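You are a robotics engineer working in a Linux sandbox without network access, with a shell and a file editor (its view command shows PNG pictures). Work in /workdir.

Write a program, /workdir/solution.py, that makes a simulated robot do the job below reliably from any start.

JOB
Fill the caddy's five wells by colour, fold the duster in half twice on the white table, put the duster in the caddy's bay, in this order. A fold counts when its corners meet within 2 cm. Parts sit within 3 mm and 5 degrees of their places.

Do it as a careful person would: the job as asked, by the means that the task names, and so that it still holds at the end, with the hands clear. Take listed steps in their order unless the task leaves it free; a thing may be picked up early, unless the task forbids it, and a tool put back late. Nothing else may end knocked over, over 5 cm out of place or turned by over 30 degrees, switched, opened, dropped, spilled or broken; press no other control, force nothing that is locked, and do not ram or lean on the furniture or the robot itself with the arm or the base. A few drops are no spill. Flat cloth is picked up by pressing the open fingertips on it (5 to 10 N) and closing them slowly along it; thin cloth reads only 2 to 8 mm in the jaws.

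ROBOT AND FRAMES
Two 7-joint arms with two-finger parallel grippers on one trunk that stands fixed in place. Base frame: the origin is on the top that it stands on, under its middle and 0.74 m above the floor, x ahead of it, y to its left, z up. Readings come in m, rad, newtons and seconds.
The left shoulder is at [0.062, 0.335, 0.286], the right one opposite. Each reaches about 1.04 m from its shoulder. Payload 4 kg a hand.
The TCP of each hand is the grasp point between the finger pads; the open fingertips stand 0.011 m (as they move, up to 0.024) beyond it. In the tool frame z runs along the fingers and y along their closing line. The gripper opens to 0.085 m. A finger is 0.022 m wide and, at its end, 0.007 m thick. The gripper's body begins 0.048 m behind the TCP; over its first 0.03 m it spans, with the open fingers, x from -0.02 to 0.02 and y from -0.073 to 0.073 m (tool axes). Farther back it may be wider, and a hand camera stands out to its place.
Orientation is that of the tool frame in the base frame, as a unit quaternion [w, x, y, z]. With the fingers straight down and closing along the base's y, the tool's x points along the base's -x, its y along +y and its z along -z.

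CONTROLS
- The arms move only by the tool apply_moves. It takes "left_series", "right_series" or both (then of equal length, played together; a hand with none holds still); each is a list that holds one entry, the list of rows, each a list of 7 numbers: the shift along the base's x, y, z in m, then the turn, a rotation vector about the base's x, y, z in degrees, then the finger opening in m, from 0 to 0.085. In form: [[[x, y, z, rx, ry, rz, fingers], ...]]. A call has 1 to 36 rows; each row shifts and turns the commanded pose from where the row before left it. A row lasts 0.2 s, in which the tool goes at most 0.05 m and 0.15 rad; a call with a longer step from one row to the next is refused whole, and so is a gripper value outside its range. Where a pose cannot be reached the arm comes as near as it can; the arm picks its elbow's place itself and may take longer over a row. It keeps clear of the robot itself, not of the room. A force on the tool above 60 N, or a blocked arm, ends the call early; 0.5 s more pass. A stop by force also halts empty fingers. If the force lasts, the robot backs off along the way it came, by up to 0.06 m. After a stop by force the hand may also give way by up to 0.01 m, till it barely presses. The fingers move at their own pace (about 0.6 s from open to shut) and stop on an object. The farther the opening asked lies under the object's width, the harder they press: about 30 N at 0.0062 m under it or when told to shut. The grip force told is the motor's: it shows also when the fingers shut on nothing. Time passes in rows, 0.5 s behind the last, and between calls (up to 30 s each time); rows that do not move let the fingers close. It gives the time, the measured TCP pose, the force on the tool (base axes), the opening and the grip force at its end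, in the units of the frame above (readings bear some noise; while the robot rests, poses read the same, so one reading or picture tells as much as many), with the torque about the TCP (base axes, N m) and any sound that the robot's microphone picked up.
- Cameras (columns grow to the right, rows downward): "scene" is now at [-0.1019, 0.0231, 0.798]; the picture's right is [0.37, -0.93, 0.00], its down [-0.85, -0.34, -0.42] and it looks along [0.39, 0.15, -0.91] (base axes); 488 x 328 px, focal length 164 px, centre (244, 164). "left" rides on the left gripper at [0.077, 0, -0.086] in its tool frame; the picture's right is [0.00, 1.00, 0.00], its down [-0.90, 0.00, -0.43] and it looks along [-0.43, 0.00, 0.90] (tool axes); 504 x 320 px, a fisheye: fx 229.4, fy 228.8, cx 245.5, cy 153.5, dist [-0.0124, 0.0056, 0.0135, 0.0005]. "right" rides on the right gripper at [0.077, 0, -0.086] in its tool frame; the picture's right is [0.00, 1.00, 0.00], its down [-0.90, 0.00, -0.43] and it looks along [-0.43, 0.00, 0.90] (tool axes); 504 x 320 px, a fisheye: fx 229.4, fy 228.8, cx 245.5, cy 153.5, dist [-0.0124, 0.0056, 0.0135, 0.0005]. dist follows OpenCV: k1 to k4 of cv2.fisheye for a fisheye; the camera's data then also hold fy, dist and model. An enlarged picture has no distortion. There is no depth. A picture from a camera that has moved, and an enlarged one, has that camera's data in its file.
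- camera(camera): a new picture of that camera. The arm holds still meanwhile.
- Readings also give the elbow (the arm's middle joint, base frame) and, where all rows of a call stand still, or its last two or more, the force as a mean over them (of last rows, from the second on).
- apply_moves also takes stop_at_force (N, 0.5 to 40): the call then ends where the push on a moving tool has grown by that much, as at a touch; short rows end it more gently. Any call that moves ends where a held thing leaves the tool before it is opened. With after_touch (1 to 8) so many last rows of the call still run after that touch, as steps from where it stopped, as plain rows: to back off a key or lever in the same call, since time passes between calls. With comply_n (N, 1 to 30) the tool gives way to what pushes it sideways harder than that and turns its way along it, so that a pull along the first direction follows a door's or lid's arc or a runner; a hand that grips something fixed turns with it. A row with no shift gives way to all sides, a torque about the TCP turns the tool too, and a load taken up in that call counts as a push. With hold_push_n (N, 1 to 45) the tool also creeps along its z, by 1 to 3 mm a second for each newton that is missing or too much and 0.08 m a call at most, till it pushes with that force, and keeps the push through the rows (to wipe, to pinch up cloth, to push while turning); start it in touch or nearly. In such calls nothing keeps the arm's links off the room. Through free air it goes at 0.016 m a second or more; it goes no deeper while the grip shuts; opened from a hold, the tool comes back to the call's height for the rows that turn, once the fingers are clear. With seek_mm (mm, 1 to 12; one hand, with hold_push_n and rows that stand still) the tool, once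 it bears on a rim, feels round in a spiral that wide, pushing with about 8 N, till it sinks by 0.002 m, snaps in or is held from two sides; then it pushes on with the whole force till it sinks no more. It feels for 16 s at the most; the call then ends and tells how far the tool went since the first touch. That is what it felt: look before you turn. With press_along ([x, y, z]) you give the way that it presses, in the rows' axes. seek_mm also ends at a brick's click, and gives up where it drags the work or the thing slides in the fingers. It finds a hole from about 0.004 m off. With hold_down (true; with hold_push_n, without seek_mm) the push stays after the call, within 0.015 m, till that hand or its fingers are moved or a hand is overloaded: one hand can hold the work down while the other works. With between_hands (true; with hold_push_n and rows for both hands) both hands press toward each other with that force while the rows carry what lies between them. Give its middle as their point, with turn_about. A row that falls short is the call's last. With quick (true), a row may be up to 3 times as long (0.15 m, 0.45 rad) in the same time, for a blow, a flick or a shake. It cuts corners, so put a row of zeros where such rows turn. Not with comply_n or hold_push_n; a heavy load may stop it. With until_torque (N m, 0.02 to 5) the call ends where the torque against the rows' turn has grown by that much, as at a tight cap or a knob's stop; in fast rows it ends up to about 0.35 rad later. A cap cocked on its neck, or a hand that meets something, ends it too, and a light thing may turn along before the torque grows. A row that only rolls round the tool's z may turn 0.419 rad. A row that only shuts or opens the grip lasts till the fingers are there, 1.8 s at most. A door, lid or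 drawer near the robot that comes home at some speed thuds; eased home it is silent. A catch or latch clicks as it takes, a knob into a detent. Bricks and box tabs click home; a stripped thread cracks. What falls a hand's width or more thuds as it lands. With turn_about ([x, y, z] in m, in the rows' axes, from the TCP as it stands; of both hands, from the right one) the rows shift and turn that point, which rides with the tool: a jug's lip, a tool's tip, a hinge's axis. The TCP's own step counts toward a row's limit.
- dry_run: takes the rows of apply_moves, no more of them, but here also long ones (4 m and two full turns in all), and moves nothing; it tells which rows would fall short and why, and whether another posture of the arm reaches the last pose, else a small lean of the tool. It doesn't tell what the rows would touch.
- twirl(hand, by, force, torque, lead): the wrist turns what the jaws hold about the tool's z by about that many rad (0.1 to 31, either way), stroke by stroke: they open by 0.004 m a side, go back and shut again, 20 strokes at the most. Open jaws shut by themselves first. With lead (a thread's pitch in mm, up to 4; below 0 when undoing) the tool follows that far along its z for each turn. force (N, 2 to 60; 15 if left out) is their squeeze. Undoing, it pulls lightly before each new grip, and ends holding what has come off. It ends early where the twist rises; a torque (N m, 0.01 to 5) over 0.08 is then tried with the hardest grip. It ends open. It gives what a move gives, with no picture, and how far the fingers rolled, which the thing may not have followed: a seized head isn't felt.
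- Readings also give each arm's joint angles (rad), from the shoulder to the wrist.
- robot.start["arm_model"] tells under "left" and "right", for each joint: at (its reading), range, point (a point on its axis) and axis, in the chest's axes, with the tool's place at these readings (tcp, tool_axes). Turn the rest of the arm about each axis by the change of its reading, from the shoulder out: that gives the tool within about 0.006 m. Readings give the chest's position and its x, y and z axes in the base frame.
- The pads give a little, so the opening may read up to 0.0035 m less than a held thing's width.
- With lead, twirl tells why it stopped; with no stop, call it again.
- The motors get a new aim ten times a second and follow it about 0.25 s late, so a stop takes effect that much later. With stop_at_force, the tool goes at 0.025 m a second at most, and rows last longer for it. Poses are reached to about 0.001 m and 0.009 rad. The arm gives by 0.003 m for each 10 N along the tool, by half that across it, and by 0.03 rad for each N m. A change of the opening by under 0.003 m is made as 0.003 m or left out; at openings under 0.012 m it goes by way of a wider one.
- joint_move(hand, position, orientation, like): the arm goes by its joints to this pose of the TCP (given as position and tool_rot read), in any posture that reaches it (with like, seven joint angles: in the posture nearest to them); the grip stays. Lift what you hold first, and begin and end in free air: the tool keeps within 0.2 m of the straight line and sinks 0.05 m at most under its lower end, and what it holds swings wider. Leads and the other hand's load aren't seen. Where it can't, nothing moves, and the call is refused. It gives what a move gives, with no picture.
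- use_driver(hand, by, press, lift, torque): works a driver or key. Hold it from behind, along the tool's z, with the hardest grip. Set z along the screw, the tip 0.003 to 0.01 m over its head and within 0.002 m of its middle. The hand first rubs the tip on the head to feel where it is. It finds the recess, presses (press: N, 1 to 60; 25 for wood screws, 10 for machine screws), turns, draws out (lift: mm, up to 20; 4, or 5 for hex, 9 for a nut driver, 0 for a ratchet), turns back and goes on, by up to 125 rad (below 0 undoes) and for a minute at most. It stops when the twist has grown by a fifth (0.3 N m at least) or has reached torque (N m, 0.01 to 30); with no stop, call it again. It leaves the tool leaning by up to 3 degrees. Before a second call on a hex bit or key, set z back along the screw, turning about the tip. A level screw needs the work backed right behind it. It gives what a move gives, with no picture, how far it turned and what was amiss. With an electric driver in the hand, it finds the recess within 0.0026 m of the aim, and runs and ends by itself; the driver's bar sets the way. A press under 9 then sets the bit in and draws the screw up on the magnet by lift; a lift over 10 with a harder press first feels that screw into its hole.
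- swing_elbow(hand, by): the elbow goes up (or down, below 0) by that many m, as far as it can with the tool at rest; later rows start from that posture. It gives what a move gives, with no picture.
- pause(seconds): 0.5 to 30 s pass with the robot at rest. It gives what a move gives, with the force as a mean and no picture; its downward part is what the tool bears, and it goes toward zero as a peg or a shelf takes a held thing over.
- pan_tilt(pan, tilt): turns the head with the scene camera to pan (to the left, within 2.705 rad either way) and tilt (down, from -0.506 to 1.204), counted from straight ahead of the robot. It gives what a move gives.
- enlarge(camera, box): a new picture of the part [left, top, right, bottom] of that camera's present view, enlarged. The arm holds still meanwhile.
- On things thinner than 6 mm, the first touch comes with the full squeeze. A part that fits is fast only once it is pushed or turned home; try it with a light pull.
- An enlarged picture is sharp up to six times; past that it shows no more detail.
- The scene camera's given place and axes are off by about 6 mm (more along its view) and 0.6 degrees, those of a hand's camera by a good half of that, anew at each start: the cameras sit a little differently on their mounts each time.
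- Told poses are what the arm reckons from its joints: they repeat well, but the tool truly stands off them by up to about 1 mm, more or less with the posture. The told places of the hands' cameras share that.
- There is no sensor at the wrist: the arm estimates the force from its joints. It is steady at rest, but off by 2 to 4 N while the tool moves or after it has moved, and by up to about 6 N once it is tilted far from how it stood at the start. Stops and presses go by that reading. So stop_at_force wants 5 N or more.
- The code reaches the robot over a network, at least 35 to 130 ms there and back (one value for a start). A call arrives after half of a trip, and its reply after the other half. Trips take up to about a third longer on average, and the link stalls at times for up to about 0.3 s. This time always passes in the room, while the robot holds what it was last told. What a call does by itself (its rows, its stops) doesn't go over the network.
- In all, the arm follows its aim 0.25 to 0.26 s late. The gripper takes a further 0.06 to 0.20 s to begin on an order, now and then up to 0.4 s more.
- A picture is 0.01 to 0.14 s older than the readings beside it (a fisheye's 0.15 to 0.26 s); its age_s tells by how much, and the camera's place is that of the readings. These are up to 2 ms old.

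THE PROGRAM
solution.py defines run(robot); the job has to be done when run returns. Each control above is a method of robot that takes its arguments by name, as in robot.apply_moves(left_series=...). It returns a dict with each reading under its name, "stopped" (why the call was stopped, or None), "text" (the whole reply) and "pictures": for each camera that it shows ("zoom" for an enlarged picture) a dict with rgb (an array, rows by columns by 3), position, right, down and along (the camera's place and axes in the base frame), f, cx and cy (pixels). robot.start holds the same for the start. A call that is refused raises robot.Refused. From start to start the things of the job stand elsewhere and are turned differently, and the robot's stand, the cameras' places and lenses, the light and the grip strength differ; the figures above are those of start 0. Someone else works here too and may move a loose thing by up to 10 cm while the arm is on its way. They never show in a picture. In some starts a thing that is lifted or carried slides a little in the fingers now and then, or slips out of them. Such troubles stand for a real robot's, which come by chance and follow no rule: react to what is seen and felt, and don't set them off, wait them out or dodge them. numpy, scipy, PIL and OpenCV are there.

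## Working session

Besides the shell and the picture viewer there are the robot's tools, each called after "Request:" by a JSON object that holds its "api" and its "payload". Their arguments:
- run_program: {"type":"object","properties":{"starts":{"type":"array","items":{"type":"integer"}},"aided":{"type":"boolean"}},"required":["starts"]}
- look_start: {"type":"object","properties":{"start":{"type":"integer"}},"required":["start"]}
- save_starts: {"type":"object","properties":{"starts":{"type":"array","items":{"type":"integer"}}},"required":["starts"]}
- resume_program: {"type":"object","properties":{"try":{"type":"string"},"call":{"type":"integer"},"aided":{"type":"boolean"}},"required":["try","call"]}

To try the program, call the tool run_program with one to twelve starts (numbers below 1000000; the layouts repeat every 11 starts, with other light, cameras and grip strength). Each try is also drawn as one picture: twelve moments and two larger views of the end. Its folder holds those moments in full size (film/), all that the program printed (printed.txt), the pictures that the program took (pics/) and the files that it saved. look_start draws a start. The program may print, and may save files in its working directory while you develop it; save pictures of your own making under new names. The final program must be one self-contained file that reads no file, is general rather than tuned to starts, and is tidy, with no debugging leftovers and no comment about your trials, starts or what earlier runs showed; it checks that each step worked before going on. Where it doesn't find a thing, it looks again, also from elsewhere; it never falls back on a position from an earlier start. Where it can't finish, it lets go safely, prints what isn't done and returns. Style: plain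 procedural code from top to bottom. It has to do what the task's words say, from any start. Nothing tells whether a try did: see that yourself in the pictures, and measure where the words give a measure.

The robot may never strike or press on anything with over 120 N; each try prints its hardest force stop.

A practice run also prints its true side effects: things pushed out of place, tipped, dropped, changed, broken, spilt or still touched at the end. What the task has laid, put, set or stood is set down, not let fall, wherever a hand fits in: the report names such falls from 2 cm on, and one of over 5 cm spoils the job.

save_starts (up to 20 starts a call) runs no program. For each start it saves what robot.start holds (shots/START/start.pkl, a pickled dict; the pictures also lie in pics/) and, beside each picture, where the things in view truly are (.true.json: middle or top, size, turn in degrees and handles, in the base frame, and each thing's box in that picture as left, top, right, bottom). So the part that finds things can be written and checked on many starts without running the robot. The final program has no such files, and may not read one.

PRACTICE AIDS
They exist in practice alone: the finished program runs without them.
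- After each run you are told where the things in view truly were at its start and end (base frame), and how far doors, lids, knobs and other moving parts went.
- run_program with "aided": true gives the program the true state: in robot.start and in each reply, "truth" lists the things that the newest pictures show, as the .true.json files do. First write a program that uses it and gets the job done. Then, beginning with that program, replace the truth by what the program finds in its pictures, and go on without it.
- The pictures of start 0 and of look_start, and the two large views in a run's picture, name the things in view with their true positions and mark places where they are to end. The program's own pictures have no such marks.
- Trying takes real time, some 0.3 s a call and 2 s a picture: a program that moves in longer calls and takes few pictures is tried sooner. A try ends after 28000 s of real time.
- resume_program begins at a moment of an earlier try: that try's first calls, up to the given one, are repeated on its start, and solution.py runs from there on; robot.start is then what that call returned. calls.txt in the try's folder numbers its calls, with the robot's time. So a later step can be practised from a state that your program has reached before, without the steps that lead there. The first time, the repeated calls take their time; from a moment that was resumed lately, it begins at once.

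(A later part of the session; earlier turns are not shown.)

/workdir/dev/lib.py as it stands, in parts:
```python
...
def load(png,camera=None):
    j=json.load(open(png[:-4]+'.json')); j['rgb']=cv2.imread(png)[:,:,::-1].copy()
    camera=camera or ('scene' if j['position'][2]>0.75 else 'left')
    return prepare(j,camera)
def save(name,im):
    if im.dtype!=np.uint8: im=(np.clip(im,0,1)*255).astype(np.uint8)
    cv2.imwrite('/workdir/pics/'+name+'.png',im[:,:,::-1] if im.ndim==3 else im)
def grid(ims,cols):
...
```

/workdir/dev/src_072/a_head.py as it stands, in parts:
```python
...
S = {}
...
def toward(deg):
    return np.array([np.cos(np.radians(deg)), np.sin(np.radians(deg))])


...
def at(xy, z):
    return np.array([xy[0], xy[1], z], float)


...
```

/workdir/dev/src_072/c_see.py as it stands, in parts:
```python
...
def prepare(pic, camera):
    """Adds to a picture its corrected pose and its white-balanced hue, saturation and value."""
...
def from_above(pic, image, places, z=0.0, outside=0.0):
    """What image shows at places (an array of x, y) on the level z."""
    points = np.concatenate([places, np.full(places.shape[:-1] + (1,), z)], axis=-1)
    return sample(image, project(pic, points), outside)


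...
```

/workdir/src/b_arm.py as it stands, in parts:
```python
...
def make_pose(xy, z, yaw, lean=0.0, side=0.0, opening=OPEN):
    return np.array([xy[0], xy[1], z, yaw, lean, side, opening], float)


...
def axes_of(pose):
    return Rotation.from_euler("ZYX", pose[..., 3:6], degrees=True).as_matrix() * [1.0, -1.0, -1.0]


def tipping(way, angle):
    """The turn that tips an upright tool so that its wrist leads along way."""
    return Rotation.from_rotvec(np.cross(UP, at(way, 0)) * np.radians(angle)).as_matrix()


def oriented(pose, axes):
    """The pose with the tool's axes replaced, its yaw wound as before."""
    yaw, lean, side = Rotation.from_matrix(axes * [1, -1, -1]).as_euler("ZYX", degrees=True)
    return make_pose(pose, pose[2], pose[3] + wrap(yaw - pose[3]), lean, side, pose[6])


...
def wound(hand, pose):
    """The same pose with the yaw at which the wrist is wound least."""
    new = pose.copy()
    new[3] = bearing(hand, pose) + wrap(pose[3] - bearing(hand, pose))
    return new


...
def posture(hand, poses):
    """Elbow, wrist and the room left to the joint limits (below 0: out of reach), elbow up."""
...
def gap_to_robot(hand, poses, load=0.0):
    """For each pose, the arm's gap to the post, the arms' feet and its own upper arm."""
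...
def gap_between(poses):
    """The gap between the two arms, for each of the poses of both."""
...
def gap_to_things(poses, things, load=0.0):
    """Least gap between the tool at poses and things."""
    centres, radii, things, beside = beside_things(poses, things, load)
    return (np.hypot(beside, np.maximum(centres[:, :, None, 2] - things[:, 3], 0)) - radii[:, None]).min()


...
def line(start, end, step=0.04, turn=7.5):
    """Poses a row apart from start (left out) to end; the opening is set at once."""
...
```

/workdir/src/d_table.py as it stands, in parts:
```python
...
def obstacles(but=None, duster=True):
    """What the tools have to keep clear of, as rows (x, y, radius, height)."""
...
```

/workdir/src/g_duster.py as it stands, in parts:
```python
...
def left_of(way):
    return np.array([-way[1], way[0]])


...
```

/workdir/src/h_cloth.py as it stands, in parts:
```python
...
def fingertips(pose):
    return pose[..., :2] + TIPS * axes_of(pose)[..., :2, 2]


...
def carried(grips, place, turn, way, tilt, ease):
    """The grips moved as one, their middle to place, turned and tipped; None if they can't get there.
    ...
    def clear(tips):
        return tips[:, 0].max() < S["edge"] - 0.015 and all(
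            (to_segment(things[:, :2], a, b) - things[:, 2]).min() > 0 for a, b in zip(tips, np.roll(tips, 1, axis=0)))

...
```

```bash
cd /workdir && ls runs/072_start13/ | head -20; ls runs/072_start13/film | head -20; python3 - <<'EOF'
import pickle,glob
for s in (13,19):
    d=pickle.load(open(f'/workdir/runs/072_start{s}/wells.pkl','rb')); print(d['edge'],d['leaflet'],d['shoulder'],d['wells'])
for f in sorted(glob.glob('/workdir/runs/0*_start*/wells.pkl')):
    d=pickle.load(open(f,'rb'))
    if d.get('wall'): print(f[14:-10],round(d['edge'],3),d['leaflet'],d['wells']['red'].round(3))
EOF
```

```text
at195.pkl
at217.pkl
at246.pkl
at269.pkl
at298.pkl
at326.pkl
at336.pkl
at363.pkl
at392.pkl
at416.pkl
at438.pkl
at453.pkl
at481.pkl
at507.pkl
at537.pkl
at567.pkl
at594.pkl
at623.pkl
at654.pkl
at677.pkl
00_0s.png
01_46s.png
02_82s.png
03_138s.png
04_192s.png
05_322s.png
06_447s.png
07_663s.png
08_775s.png
09_954s.png
10_1117s.png
11_1375s.png
0.6100000000000004 [  0.41951964  -0.35256094 188.35289254] {'left': array([0.0601, 0.3299, 0.2857]), 'right': array([ 0.0601, -0.3301,  0.2857])} {'purple': array([ 0.21511917, -0.48423011]), 'yellow': array([ 0.21471235, -0.52723239]), 'green': array([ 0.2140983 , -0.56963487]), 'red': array([ 0.21376867, -0.60978868]), 'blue': array([ 0.2138677, -0.6573578])}
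0.6050000000000004 [  0.39308249  -0.44545247 189.95435415] {'left': array([0.0599, 0.33  , 0.2858]), 'right': array([ 0.0599, -0.33  ,  0.2858])} {'purple': array([ 0.21598661, -0.48947115]), 'yellow': array([ 0.21547524, -0.5313783 ]), 'green': array([ 0.2152405 , -0.57314849]), 'red': array([ 0.21566539, -0.61323517]), 'blue': array([ 0.21564435, -0.65835449])}
065_start10 0.605 [  0.38840599  -0.46838815 190.55065496] [ 0.215 -0.61 ]
065_start2 0.605 [  0.41225482  -0.34806999 190.0665798 ] [ 0.215 -0.612]
065_start8 0.608 [  0.39731591  -0.44843902 189.49029396] [ 0.214 -0.613]
067_start10 0.605 [  0.38775066  -0.46802126 190.57875758] [ 0.215 -0.61 ]
067_start8 0.608 [  0.39657845  -0.44785351 189.57569684] [ 0.214 -0.614]
072_start13 0.61 [  0.41951964  -0.35256094 188.35289254] [ 0.214 -0.61 ]
072_start19 0.605 [  0.39308249  -0.44545247 189.95435415] [ 0.216 -0.613]
```

View /workdir/runs/072_start13/film.png

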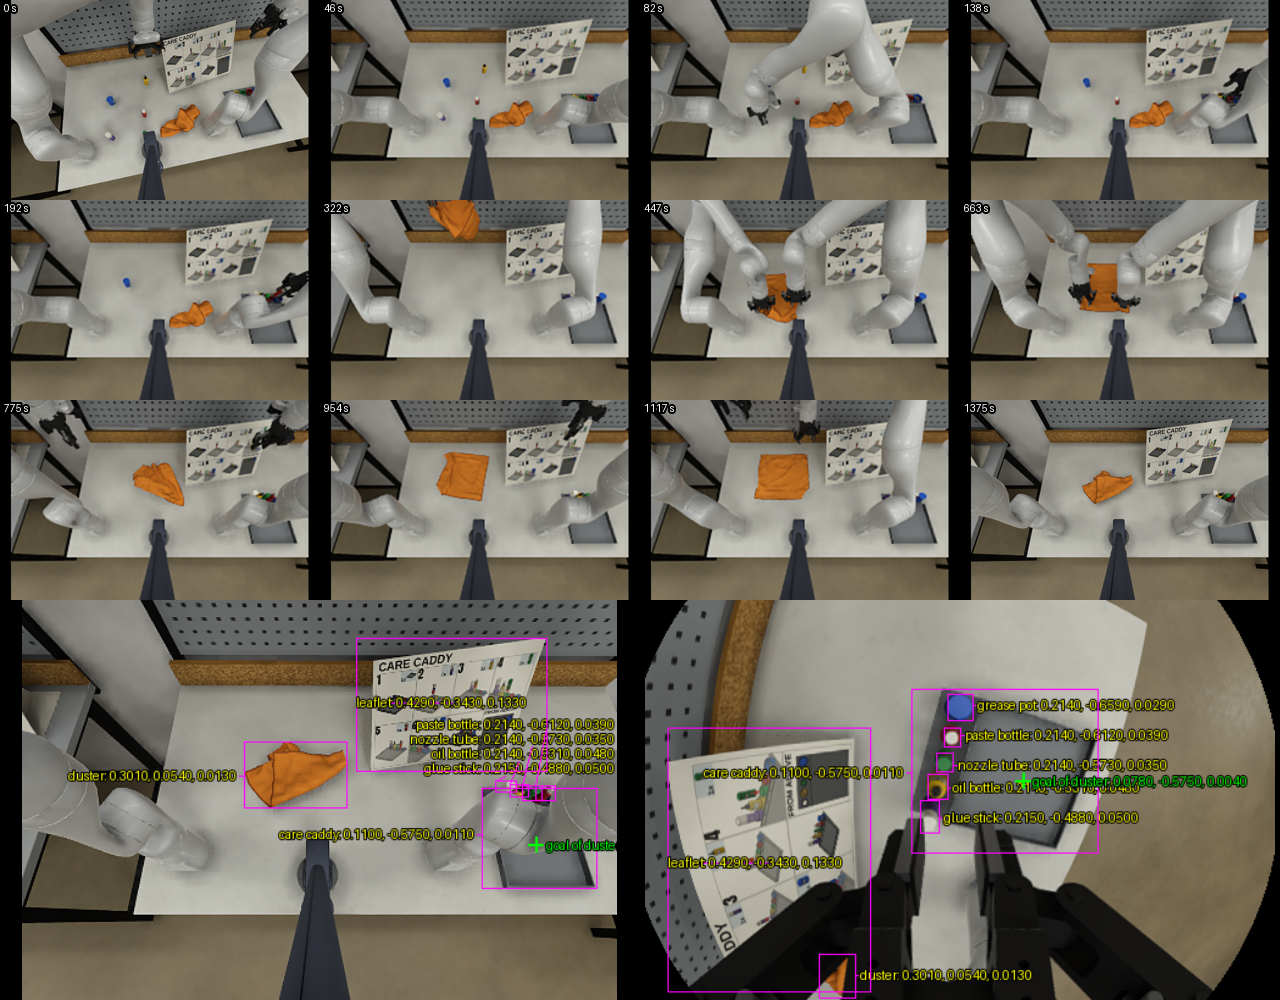

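```bash
cd /workdir && cat > dev/b1.py <<'EOF'
__name__='x'
exec(open('/workdir/dev/tv.py').read())
np.set_printoptions(precision=3,suppress=True,linewidth=200)
S.clear(); S.update(pickle.load(open('/workdir/runs/072_start13/wells.pkl','rb'))); S['heap']=np.zeros((0,4))
EASINGS = np.array(sorted(itertools.product(range(-50, 51, 10), repeat=2), key=lambda tilt: np.hypot(*tilt)))
way=toward(-90)
for xm in (0.34,0.37,0.40):
  for fl,fr in itertools.product((0,180),(0,180)):
    # closing lines along the diagonals: right hand near
    grips={'right':wound('right',make_pose((xm-0.108,0.15),0.025,45+90+fr,opening=0)),'left':wound('left',make_pose((xm+0.108,0.15),0.025,135+90+fl,opening=0))}
    out=[]
    for y,z in ((0.485,0.36),(0.485,0.3),(0.485,0.19),(0.42,0.17),(0.32,0.1),(0.24,0.065),(0.15,0.046)):
        m=carried(grips,at((xm,y),z),0,way,0,55)
        out.append(None if m is None else (m['right'][4:6].round().astype(int).tolist(),m['left'][4:6].round().astype(int).tolist(),int(gap_between(m).min()*1e3)))
    print(xm,round(grips['right'][3]),round(grips['left'][3]),out)
EOF
python3 dev/b1.py; python3 - <<'EOF'
__name__='x'
exec(open('/workdir/dev/tv.py').read())
ims=[]
for d in ('072_start13','072_start19','067_start10'):
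    S.clear(); S.update(pickle.load(open(f'/workdir/runs/{d}/wells.pkl','rb')))
    p=prepare(S['lens']['scene'],'scene')
    places=np.dstack(np.meshgrid(np.arange(0.7,-0.3,-0.002),np.arange(0.9,-0.9,-0.002),indexing='ij'))
    im=np.dstack([from_above(p,p['balanced'][...,k],places,0) for k in range(3)]); im=(np.clip(im,0,1)*255).astype(np.uint8).copy()
    for y in (0.44,0.5,0.6,0): cv2.line(im,(int((0.9-y)/0.002),0),(int((0.9-y)/0.002),20),(255,0,0),1)
    for x in (-0.08,0,0.6): cv2.line(im,(0,int((0.7-x)/0.002)),(20,int((0.7-x)/0.002)),(255,0,0),1)
    ims.append(im)
d='074_start25'; S.clear(); S.update(pickle.load(open(f'/workdir/runs/{d}/wells.pkl','rb')))
p=prepare(S['lens']['scene'],'scene'); ims.append(np.dstack([from_above(p,p['balanced'][...,k],places,0) for k in range(3)]))
save('m',grid(ims,2))
EOF
```

```text
0.34 135 -135 [None, None, None, None, None, ([0, 0], [0, 0], 24), ([0, 0], [0, 0], 68)]
0.34 -45 -135 [None, None, None, None, None, ([0, 0], [0, 0], 24), ([0, 0], [0, 0], 37)]
0.34 135 45 [None, None, None, None, None, ([0, 0], [0, 0], 24), ([0, 0], [0, 0], 68)]
0.34 -45 45 [None, None, None, None, None, ([0, 0], [0, 0], 24), ([0, 0], [0, 0], 68)]
0.37 135 -135 [([-30, -30], [0, 0], 21), None, None, None, None, ([0, 0], [0, 0], 33), ([0, 0], [0, 0], 74)]
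0.37 -45 -135 [([30, 30], [0, 0], 21), None, None, None, None, ([0, 0], [0, 0], 33), ([0, 0], [0, 0], 37)]
0.37 135 45 [([-30, -30], [0, 0], 21), None, None, None, None, ([0, 0], [0, 0], 33), ([0, 0], [0, 0], 74)]
0.37 -45 45 [([30, 30], [0, 0], 21), None, None, None, None, ([0, 0], [0, 0], 33), ([0, 0], [0, 0], 74)]
0.4 135 -135 [([-30, -30], [0, 0], 32), None, None, ([-20, -10], [0, 0], 56), ([0, 0], [0, 0], 22), ([0, 0], [0, 0], 45), ([0, 0], [0, 0], 74)]
0.4 -45 -135 [([30, 30], [0, 0], 32), None, None, None, ([0, 0], [0, 0], 22), ([0, 0], [0, 0], 37), ([0, 0], [0, 0], 37)]
0.4 135 45 [([-30, -30], [0, 0], 32), None, None, ([-20, -10], [0, 0], 56), ([0, 0], [0, 0], 22), ([0, 0], [0, 0], 45), ([0, 0], [0, 0], 74)]
0.4 -45 45 [([30, 30], [0, 0], 32), None, None, None, ([0, 0], [0, 0], 22), ([0, 0], [0, 0], 45), ([0, 0], [0, 0], 74)]
```

View /workdir/pics/m.png

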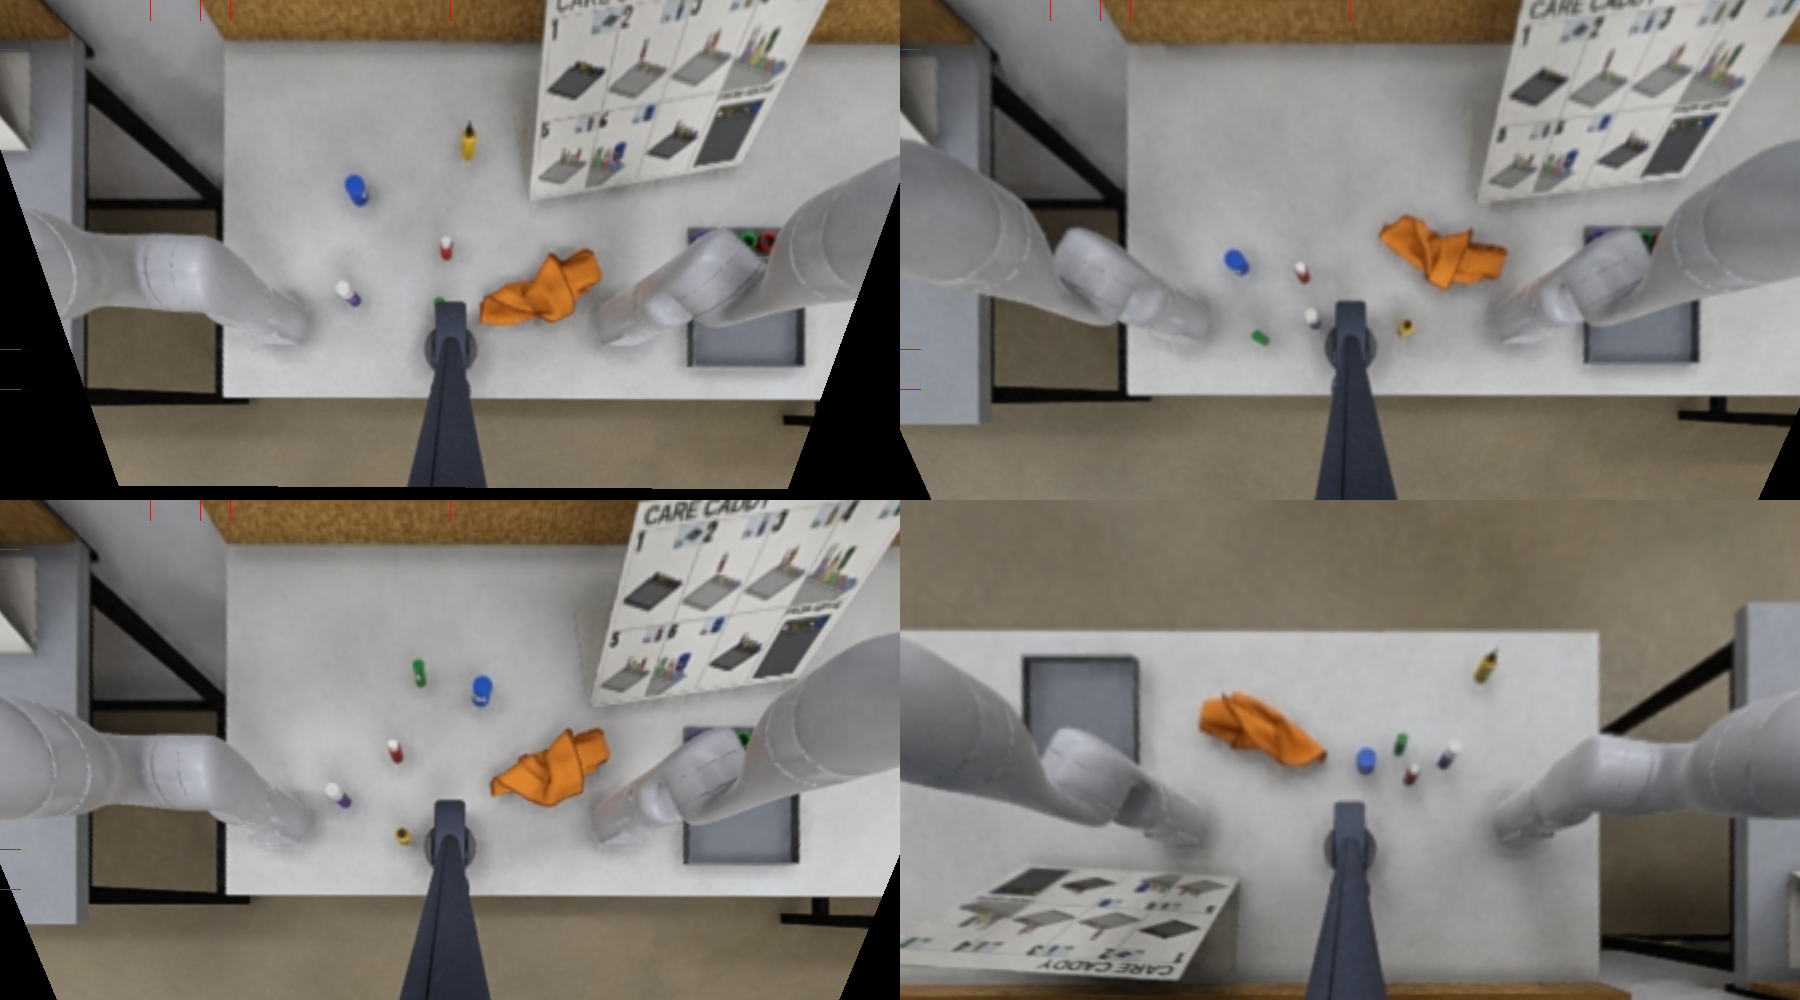

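```bash
cd /workdir && cat > dev/b1.py <<'EOF'
__name__='x'
exec(open('/workdir/dev/tv.py').read())
np.set_printoptions(precision=3,suppress=True,linewidth=200)
S.clear(); S.update(pickle.load(open('/workdir/runs/072_start13/wells.pkl','rb'))); S['heap']=np.zeros((0,4))
things=obstacles(duster=False)
def cands(hand,tip,z,yaw,most=60):
    out=[]
    for a in range(0,most+1,10):
        for h in (range(0,360,20) if a else [0]):
            p=make_pose(tip,z,yaw,opening=0); p=oriented(p,tipping(toward(h),a)@axes_of(p)); p[:2]+=tip-fingertips(p); p=wound(hand,p)
            if posture(hand,p)[2][0]>0.04 and gap_to_robot(hand,p)[0]>0.012 and gap_to_things(p[None],things)>0.01: out.append((a,h,p))
    return out
for wd in (-90,-75,-105):
 way=toward(wd); lat=left_of(way)
 for xm in (0.35,0.38,0.41):
    out=[]
    for s,z in ((-0.05,0.33),(-0.05,0.19),(0.02,0.17),(0.12,0.1),(0.2,0.065)):
        mid=np.array([xm,0.45])+s*way
        R=cands('right',mid-0.108*lat,z,45+90+wd+90); L=cands('left',mid+0.108*lat,z,45+wd+90)
        best=None
        for a,h,p in R:
            if not L: break
            g=gap_between({'right':p[None],'left':np.array([q[2] for q in L])})
            for (b,k,q),gg in zip(L,g):
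                if gg>0.012 and (best is None or a+b<best[0]): best=(a+b,a,h,b,k,int(gg*1e3))
        out.append(best and best[1:])
    print(wd,xm,out)
EOF
python3 dev/b1.py
```

```text
-90 0.35 [(40, 260, 10, 160, 15), (40, 280, 0, 0, 66), (20, 280, 0, 0, 27), (0, 0, 10, 140, 13), (0, 0, 0, 0, 23)]
-90 0.38 [(40, 260, 10, 120, 18), (40, 260, 0, 0, 23), (20, 260, 10, 100, 12), (0, 0, 10, 100, 18), (0, 0, 0, 0, 34)]
-90 0.41 [(50, 260, 10, 120, 43), (40, 260, 10, 120, 47), (30, 260, 10, 120, 56), (10, 220, 10, 120, 15), (0, 0, 10, 120, 60)]
-75 0.35 [(40, 280, 0, 0, 25), (30, 280, 0, 0, 42), (20, 260, 0, 0, 12), (0, 0, 0, 0, 25), (0, 0, 0, 0, 62)]
-75 0.38 [(40, 260, 0, 0, 13), (30, 280, 0, 0, 60), (20, 260, 0, 0, 28), (0, 0, 0, 0, 41), (0, 0, 10, 120, 75)]
-75 0.41 [(40, 260, 0, 0, 25), (30, 260, 0, 0, 27), (20, 260, 0, 0, 39), (0, 0, 10, 160, 32), (0, 0, 30, 140, 68)]
-105 0.35 [(50, 260, 0, 0, 15), (40, 280, 0, 0, 69), (30, 280, 0, 0, 49), (10, 300, 0, 0, 16), (10, 0, 0, 0, 24)]
-105 0.38 [(50, 260, 0, 0, 24), (40, 260, 0, 0, 19), (30, 260, 0, 0, 14), (10, 280, 0, 0, 17), (10, 0, 0, 0, 36)]
-105 0.41 [(50, 260, 20, 140, 71), (40, 260, 20, 140, 61), (30, 260, 10, 120, 41), (10, 260, 0, 0, 15), (0, 0, 10, 80, 16)]
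```

```bash
cd /workdir && grep -B4 -A3 "laid False" runs/074_start{27,29,33,36,38}/log.txt | cut -c1-260 | grep -v TRUE | sed 's/runs.074_//' | head -60; grep -h "unwind" runs/074*/log.txt | head -12 | cut -c1-200; grep -B3 -A3 "hard to park" runs/074_start{27,36}/log.txt | cut -c1-220
```

```text
start27/log.txt-[423 622s] sites [([0.387, 0.121], -135, 'C', True, 3), ([0.142, 0.109], -35, 'C', True, -7)] 0.216 0 (0,) OVER
start27/log.txt-[426 629s] unmoved 0 18473
start27/log.txt-[431 638s] pinched [('left', 0.0254, 0.0032), ('right', 0.026, 0.0)] 10
start27/log.txt-[436 645s] pinched [('right', 0.0266, 0.0016)] 14
start27/log.txt:[438 652s] laid False [0.0027, 0.0011] [array([0., 0., 0., 0., 0., 0., 0.]), array([ 0.002, -0.006, -0.011, -0.016,  0.887, -0.859,  0.   ])]
start27/log.txt-[440 654s] laid True [0.0027, 0.0011] 
start27/log.txt-[442 662s] laid True [0.0027, 0.0011] 
start27/log.txt-[450 677s] elbow right [ 0.0877 -0.2681  0.7013] [0.325, -0.3131, 0.613]
--
start29/log.txt-[449 746s] sites [([0.074, -0.082], 45, 'C', True, 3), ([0.324, -0.071], 145, 'C', True, -7)] 0.216 0 (0,) OVER
start29/log.txt-[452 754s] unmoved 0 18890
start29/log.txt-[457 762s] pinched [('left', 0.0254, 0.0008), ('right', 0.0255, 0.0023)] 10
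start29/log.txt-[462 770s] pinched [('left', 0.0256, 0.0039)] 14
start29/log.txt:[464 778s] laid False [0.0023, 0.0023] [array([ 0.003,  0.006, -0.008,  0.408,  0.726,  0.93 ,  0.   ]), array([0., 0., 0., 0., 0., 0., 0.])]
start29/log.txt-[466 780s] laid True [0.0023, 0.0023] 
start29/log.txt-[468 788s] laid True [0.0023, 0.0023] 
start29/log.txt-[470 795s] NOTE ['right hand out of reach, approached as far as the arm can: row 22 (row 22: joint 4 at its end (1 is at the shoulder); short by 0.003 m and 0.0 rad)']
--
start33/log.txt-[411 598s] sites [([0.367, 0.135], -135, 'C', True, 3), ([0.107, 0.119], -45, 'C', True, 3)] 0.216 0 (0,) OVER
start33/log.txt-[414 605s] unmoved 0 17268
start33/log.txt-[419 613s] pinched [('left', 0.0259, 0.0004), ('right', 0.0254, 0.0024)] 10
start33/log.txt-[424 621s] pinched [('left', 0.0256, 0.002)] 14
start33/log.txt:[426 628s] laid False [0.002, 0.0024] [array([-0.004, -0.   , -0.009,  0.047,  0.216, -0.53 ,  0.   ]), array([0., 0., 0., 0., 0., 0., 0.])]
start33/log.txt-[428 630s] laid True [0.002, 0.0024] 
start33/log.txt-[430 638s] laid True [0.002, 0.0024] 
start33/log.txt-[438 652s] elbow right [ 0.0887 -0.2687  0.7014] [0.1941, -0.303, 0.6839]
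--
start36/log.txt-[591 946s] sites [([0.154, -0.101], 35, 'C', True, 7), ([0.412, -0.115], 135, 'C', True, -3)] 0.216 0 (0,) OVER
start36/log.txt-[594 952s] unmoved 0 22426
start36/log.txt-[599 961s] pinched [('left', 0.0256, 0.0029), ('right', 0.0256, 0.0012)] 10
start36/log.txt-[604 968s] pinched [('right', 0.0257, 0.0029)] 14
start36/log.txt:[606 976s] laid False [0.0029, 0.0029] [array([0., 0., 0., 0., 0., 0., 0.]), array([-0.004,  0.   , -0.009,  0.194,  0.344,  0.229,  0.   ])]
start36/log.txt-[608 978s] laid True [0.0029, 0.0029] 
start36/log.txt-[610 986s] laid True [0.0029, 0.0029] 
start36/log.txt-[612 993s] NOTE ['right hand out of reach, approached as far as the arm can: row 22 (row 22: joint 4 at its end (1 is at the shoulder); short by 0.0 m and 0.0 rad)']
--
start38/log.txt-[282 453s] unmoved 0 19018
start38/log.txt-[287 461s] pinched [('left', 0.0259, 0.0029), ('right', 0.0257, 0.0)] 10
start38/log.txt-[292 468s] pinched [('right', 0.0256, 0.0029)] 14
start38/log.txt-[294 476s] laid True [0.0029, 0.0025] 
start38/log.txt:[296 484s] laid False [0.0029, 0.0025] [array([0., 0., 0., 0., 0., 0., 0.]), array([-0.004,  0.   , -0.008, -0.019,  0.521,  0.147,  0.   ])]
start38/log.txt-[298 486s] laid True [0.0029, 0.0025] 
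start38/log.txt-[300 492s] NOTE ['right hand out of reach, approached as far as the arm can: row 22 (row 22: joint 4, 7 at its end (1 is at the shoulder); short by 0.0 m and 0.0 rad)']
start38/log.txt-[306 500s] elbow left [0.0872 0.2709 0.7018] [0.3518, 0.311, 0.588]
--
start38/log.txt-[311 509s] sites [([0.387, -0.1], 85, 0, False, 8), ([0.377, 0.123], -134, 45, True, 2)] 0.1863 0 (0,) 
start38/log.txt-[314 517s] unmoved 0 22591
start38/log.txt-[319 526s] pinched [('right', 0.026, 0.0061), ('left', 0.0259, 0.0022)] 10
start38/log.txt-[320 535s] NOTE ['left hand out of reach, approached as far as the arm can: row 26 (row 26: the arm would meet the other arm; short by 0.012 m and 0.052 rad)']
start38/log.txt:[321 536s] laid False [0.0, 0.0025] [array([ 0.006,  0.01 , -0.007, -3.125,  0.68 ,  0.183,  0.   ]), array([0., 0., 0., 0., 0., 0., 0.])]
start38/log.txt-[323 538s] elbow left [0.0726 0.1441 0.6634] [-0.019, 0.1209, 0.643]
start38/log.txt-[327 551s] unwind left [0.84, -0.686, 0.888, 1.799, 0.693, 1.735, -1.234] True [-1.089, -0.155, -0.08, 1.778, 0.045, 1.349, -0.304]
start38/log.txt-[327 551s] plan 0.0181 0.0 [ 0. -1.] [ 0.27  -0.175] {'right': array([90.1189,  1.1364, 11.9469])}
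--
start38/log.txt-[457 825s] plan 0.046 -88.6847 [-1. -0.] [ 0.15 -0.  ] {'left': array([-47.0571,   0.    ,   0.    ]), 'right': array([42.9429,  0.    ,  0.    ])}
start38/log.txt-[457 825s] sites [([0.164, -0.136], 45, 'C', True, -2), ([0.372, -0.141], 125, 'C', True, 8)] 0.216 0 (0,) OVER
start38/log.txt-[460 833s] unmoved 0 17625
start38/log.txt-[465 842s] pinched [('left', 0.0267, 0.0029), ('right', 0.0258, 0.0032)] 10
start38/log.txt:[467 849s] laid False [0.0029, 0.0025] [array([0., 0., 0., 0., 0., 0., 0.]), array([-0.003,  0.009, -0.005,  0.317,  0.954,  1.092,  0.   ])]
start38/log.txt-[469 851s] laid True [0.0029, 0.004] 
[340 527s] unwind right [0.445, -0.435, 0.929, 1.813, 0.473, 1.487, -0.867] True [-1.098, -0.155, -0.086, 1.778, 0.042, 1.351, -0.304]
[293 462s] unwind right [0.752, -0.627, 0.911, 1.805, 0.651, 1.663, -1.147] True [-1.107, -0.154, -0.091, 1.775, 0.04, 1.356, -0.302]
[421 622s] unwind right [0.85, -0.71, 0.888, 1.813, 0.705, 1.733, -1.243] True [-1.079, -0.152, -0.065, 1.772, 0.042, 1.358, -0.3]
[454 690s] unwind left [0.393, -0.408, 0.908, 1.805, 0.438, 1.475, -0.834] True [-1.089, -0.157, -0.073, 1.78, 0.038, 1.346, -0.298]
[534 850s] unwind right [0.908, -0.763, 0.855, 1.817, 0.74, 1.789, -1.307] True [-1.094, -0.157, -0.084, 1.78, 0.042, 1.347, -0.307]
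[585 966s] unwind left [0.766, -0.641, 0.901, 1.803, 0.66, 1.677, -1.162] True [-1.087, -0.155, -0.077, 1.778, 0.044, 1.351, -0.305]
[614 1033s] unwind right [1.045, -0.84, 0.803, 1.803, 0.794, 1.918, -1.443] True [-1.091, -0.155, -0.077, 1.775, 0.038, 1.354, -0.302]
[626 1042s] unwind left [0.309, -0.367, 0.883, 1.806, 0.401, 1.447, -0.778] True [-1.094, -0.157, -0.084, 1.778, 0.044, 1.351, -0.307]
[299 444s] unwind right [0.737, -0.607, 0.923, 1.799, 0.635, 1.653, -1.126] True [-1.089, -0.154, -0.079, 1.775, 0.042, 1.354, -0.304]
[378 604s] unwind left [0.408, -0.419, 0.915, 1.815, 0.457, 1.475, -0.843] True [-1.108, -0.152, -0.091, 1.777, 0.037, 1.351, -0.298]
[480 816s] unwind right [0.567, -0.499, 0.929, 1.798, 0.538, 1.555, -0.967] True [-1.107, -0.155, -0.089, 1.778, 0.035, 1.351, -0.297]
[303 487s] unwind right [0.888, -0.719, 0.871, 1.805, 0.721, 1.77, -1.281] True [-1.091, -0.154, -0.077, 1.775, 0.037, 1.354, -0.298]
runs/074_start27/log.txt-[464 708s] iron [array([ 0.4148, -0.1209]), array([0.0903, 0.1628])]
runs/074_start27/log.txt-[469 716s] elbow left [0.2241 0.1193 0.6112] [0.2929, 0.166, 0.595]
runs/074_start27/log.txt-[470 717s] elbow right [ 0.0835 -0.1118  0.6451] [0.1911, -0.116, 0.624]
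runs/074_start27/log.txt:[471 718s] hard to park left [ 0.3923 -0.0998  0.155  65.6017  0.1647  0.3787  0.08  ]
runs/074_start27/log.txt:[474 727s] hard to park right [ 0.1143  0.1432  0.155  29.547  -0.4955 -0.3677  0.08  ]
runs/074_start27/log.txt-[479 735s] TRUE 6 seen [[83, -101, 1], [74, 179, 1], [367, 199, 1], [379, -95, 1]] 0.93 dist [280, 294, 294, 296, 410, 413]
runs/074_start27/log.txt-[479 735s] round 0 0.9244 ['flat', 'rough', 'flat', 'rough']
runs/074_start27/log.txt-[479 735s] iron [array([ 0.3895, -0.1107]), array([0.064 , 0.1917])]
--
runs/074_start36/log.txt-[365 538s] pinched [('left', 0.027, 0.0032), ('right', 0.0258, 0.0024)] 10
runs/074_start36/log.txt-[367 545s] laid True [0.0029, 0.0024] 
runs/074_start36/log.txt-[369 554s] laid True [0.0029, 0.0024] 
runs/074_start36/log.txt:[382 580s] hard to park left [  0.1873   0.0902   0.1775 160.     -20.      20.       0.03  ]
runs/074_start36/log.txt-[386 592s] TRUE 4 seen [[435, 51, 1], [184, 98, 18], [114, -139, 1], [428, -112, 1]] 0.74 dist [163, 248, 256, 315, 322, 373]
runs/074_start36/log.txt-[386 592s] round 0 0.7796 []
runs/074_start36/log.txt-[386 592s] plan 0.0495 -94.4523 [-1. -0.] [ 0.15 -0.  ] {'left': array([-40.4403,   0.    ,   0.    ]), 'right': array([49.5597,  0.    ,  0.    ])}
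```

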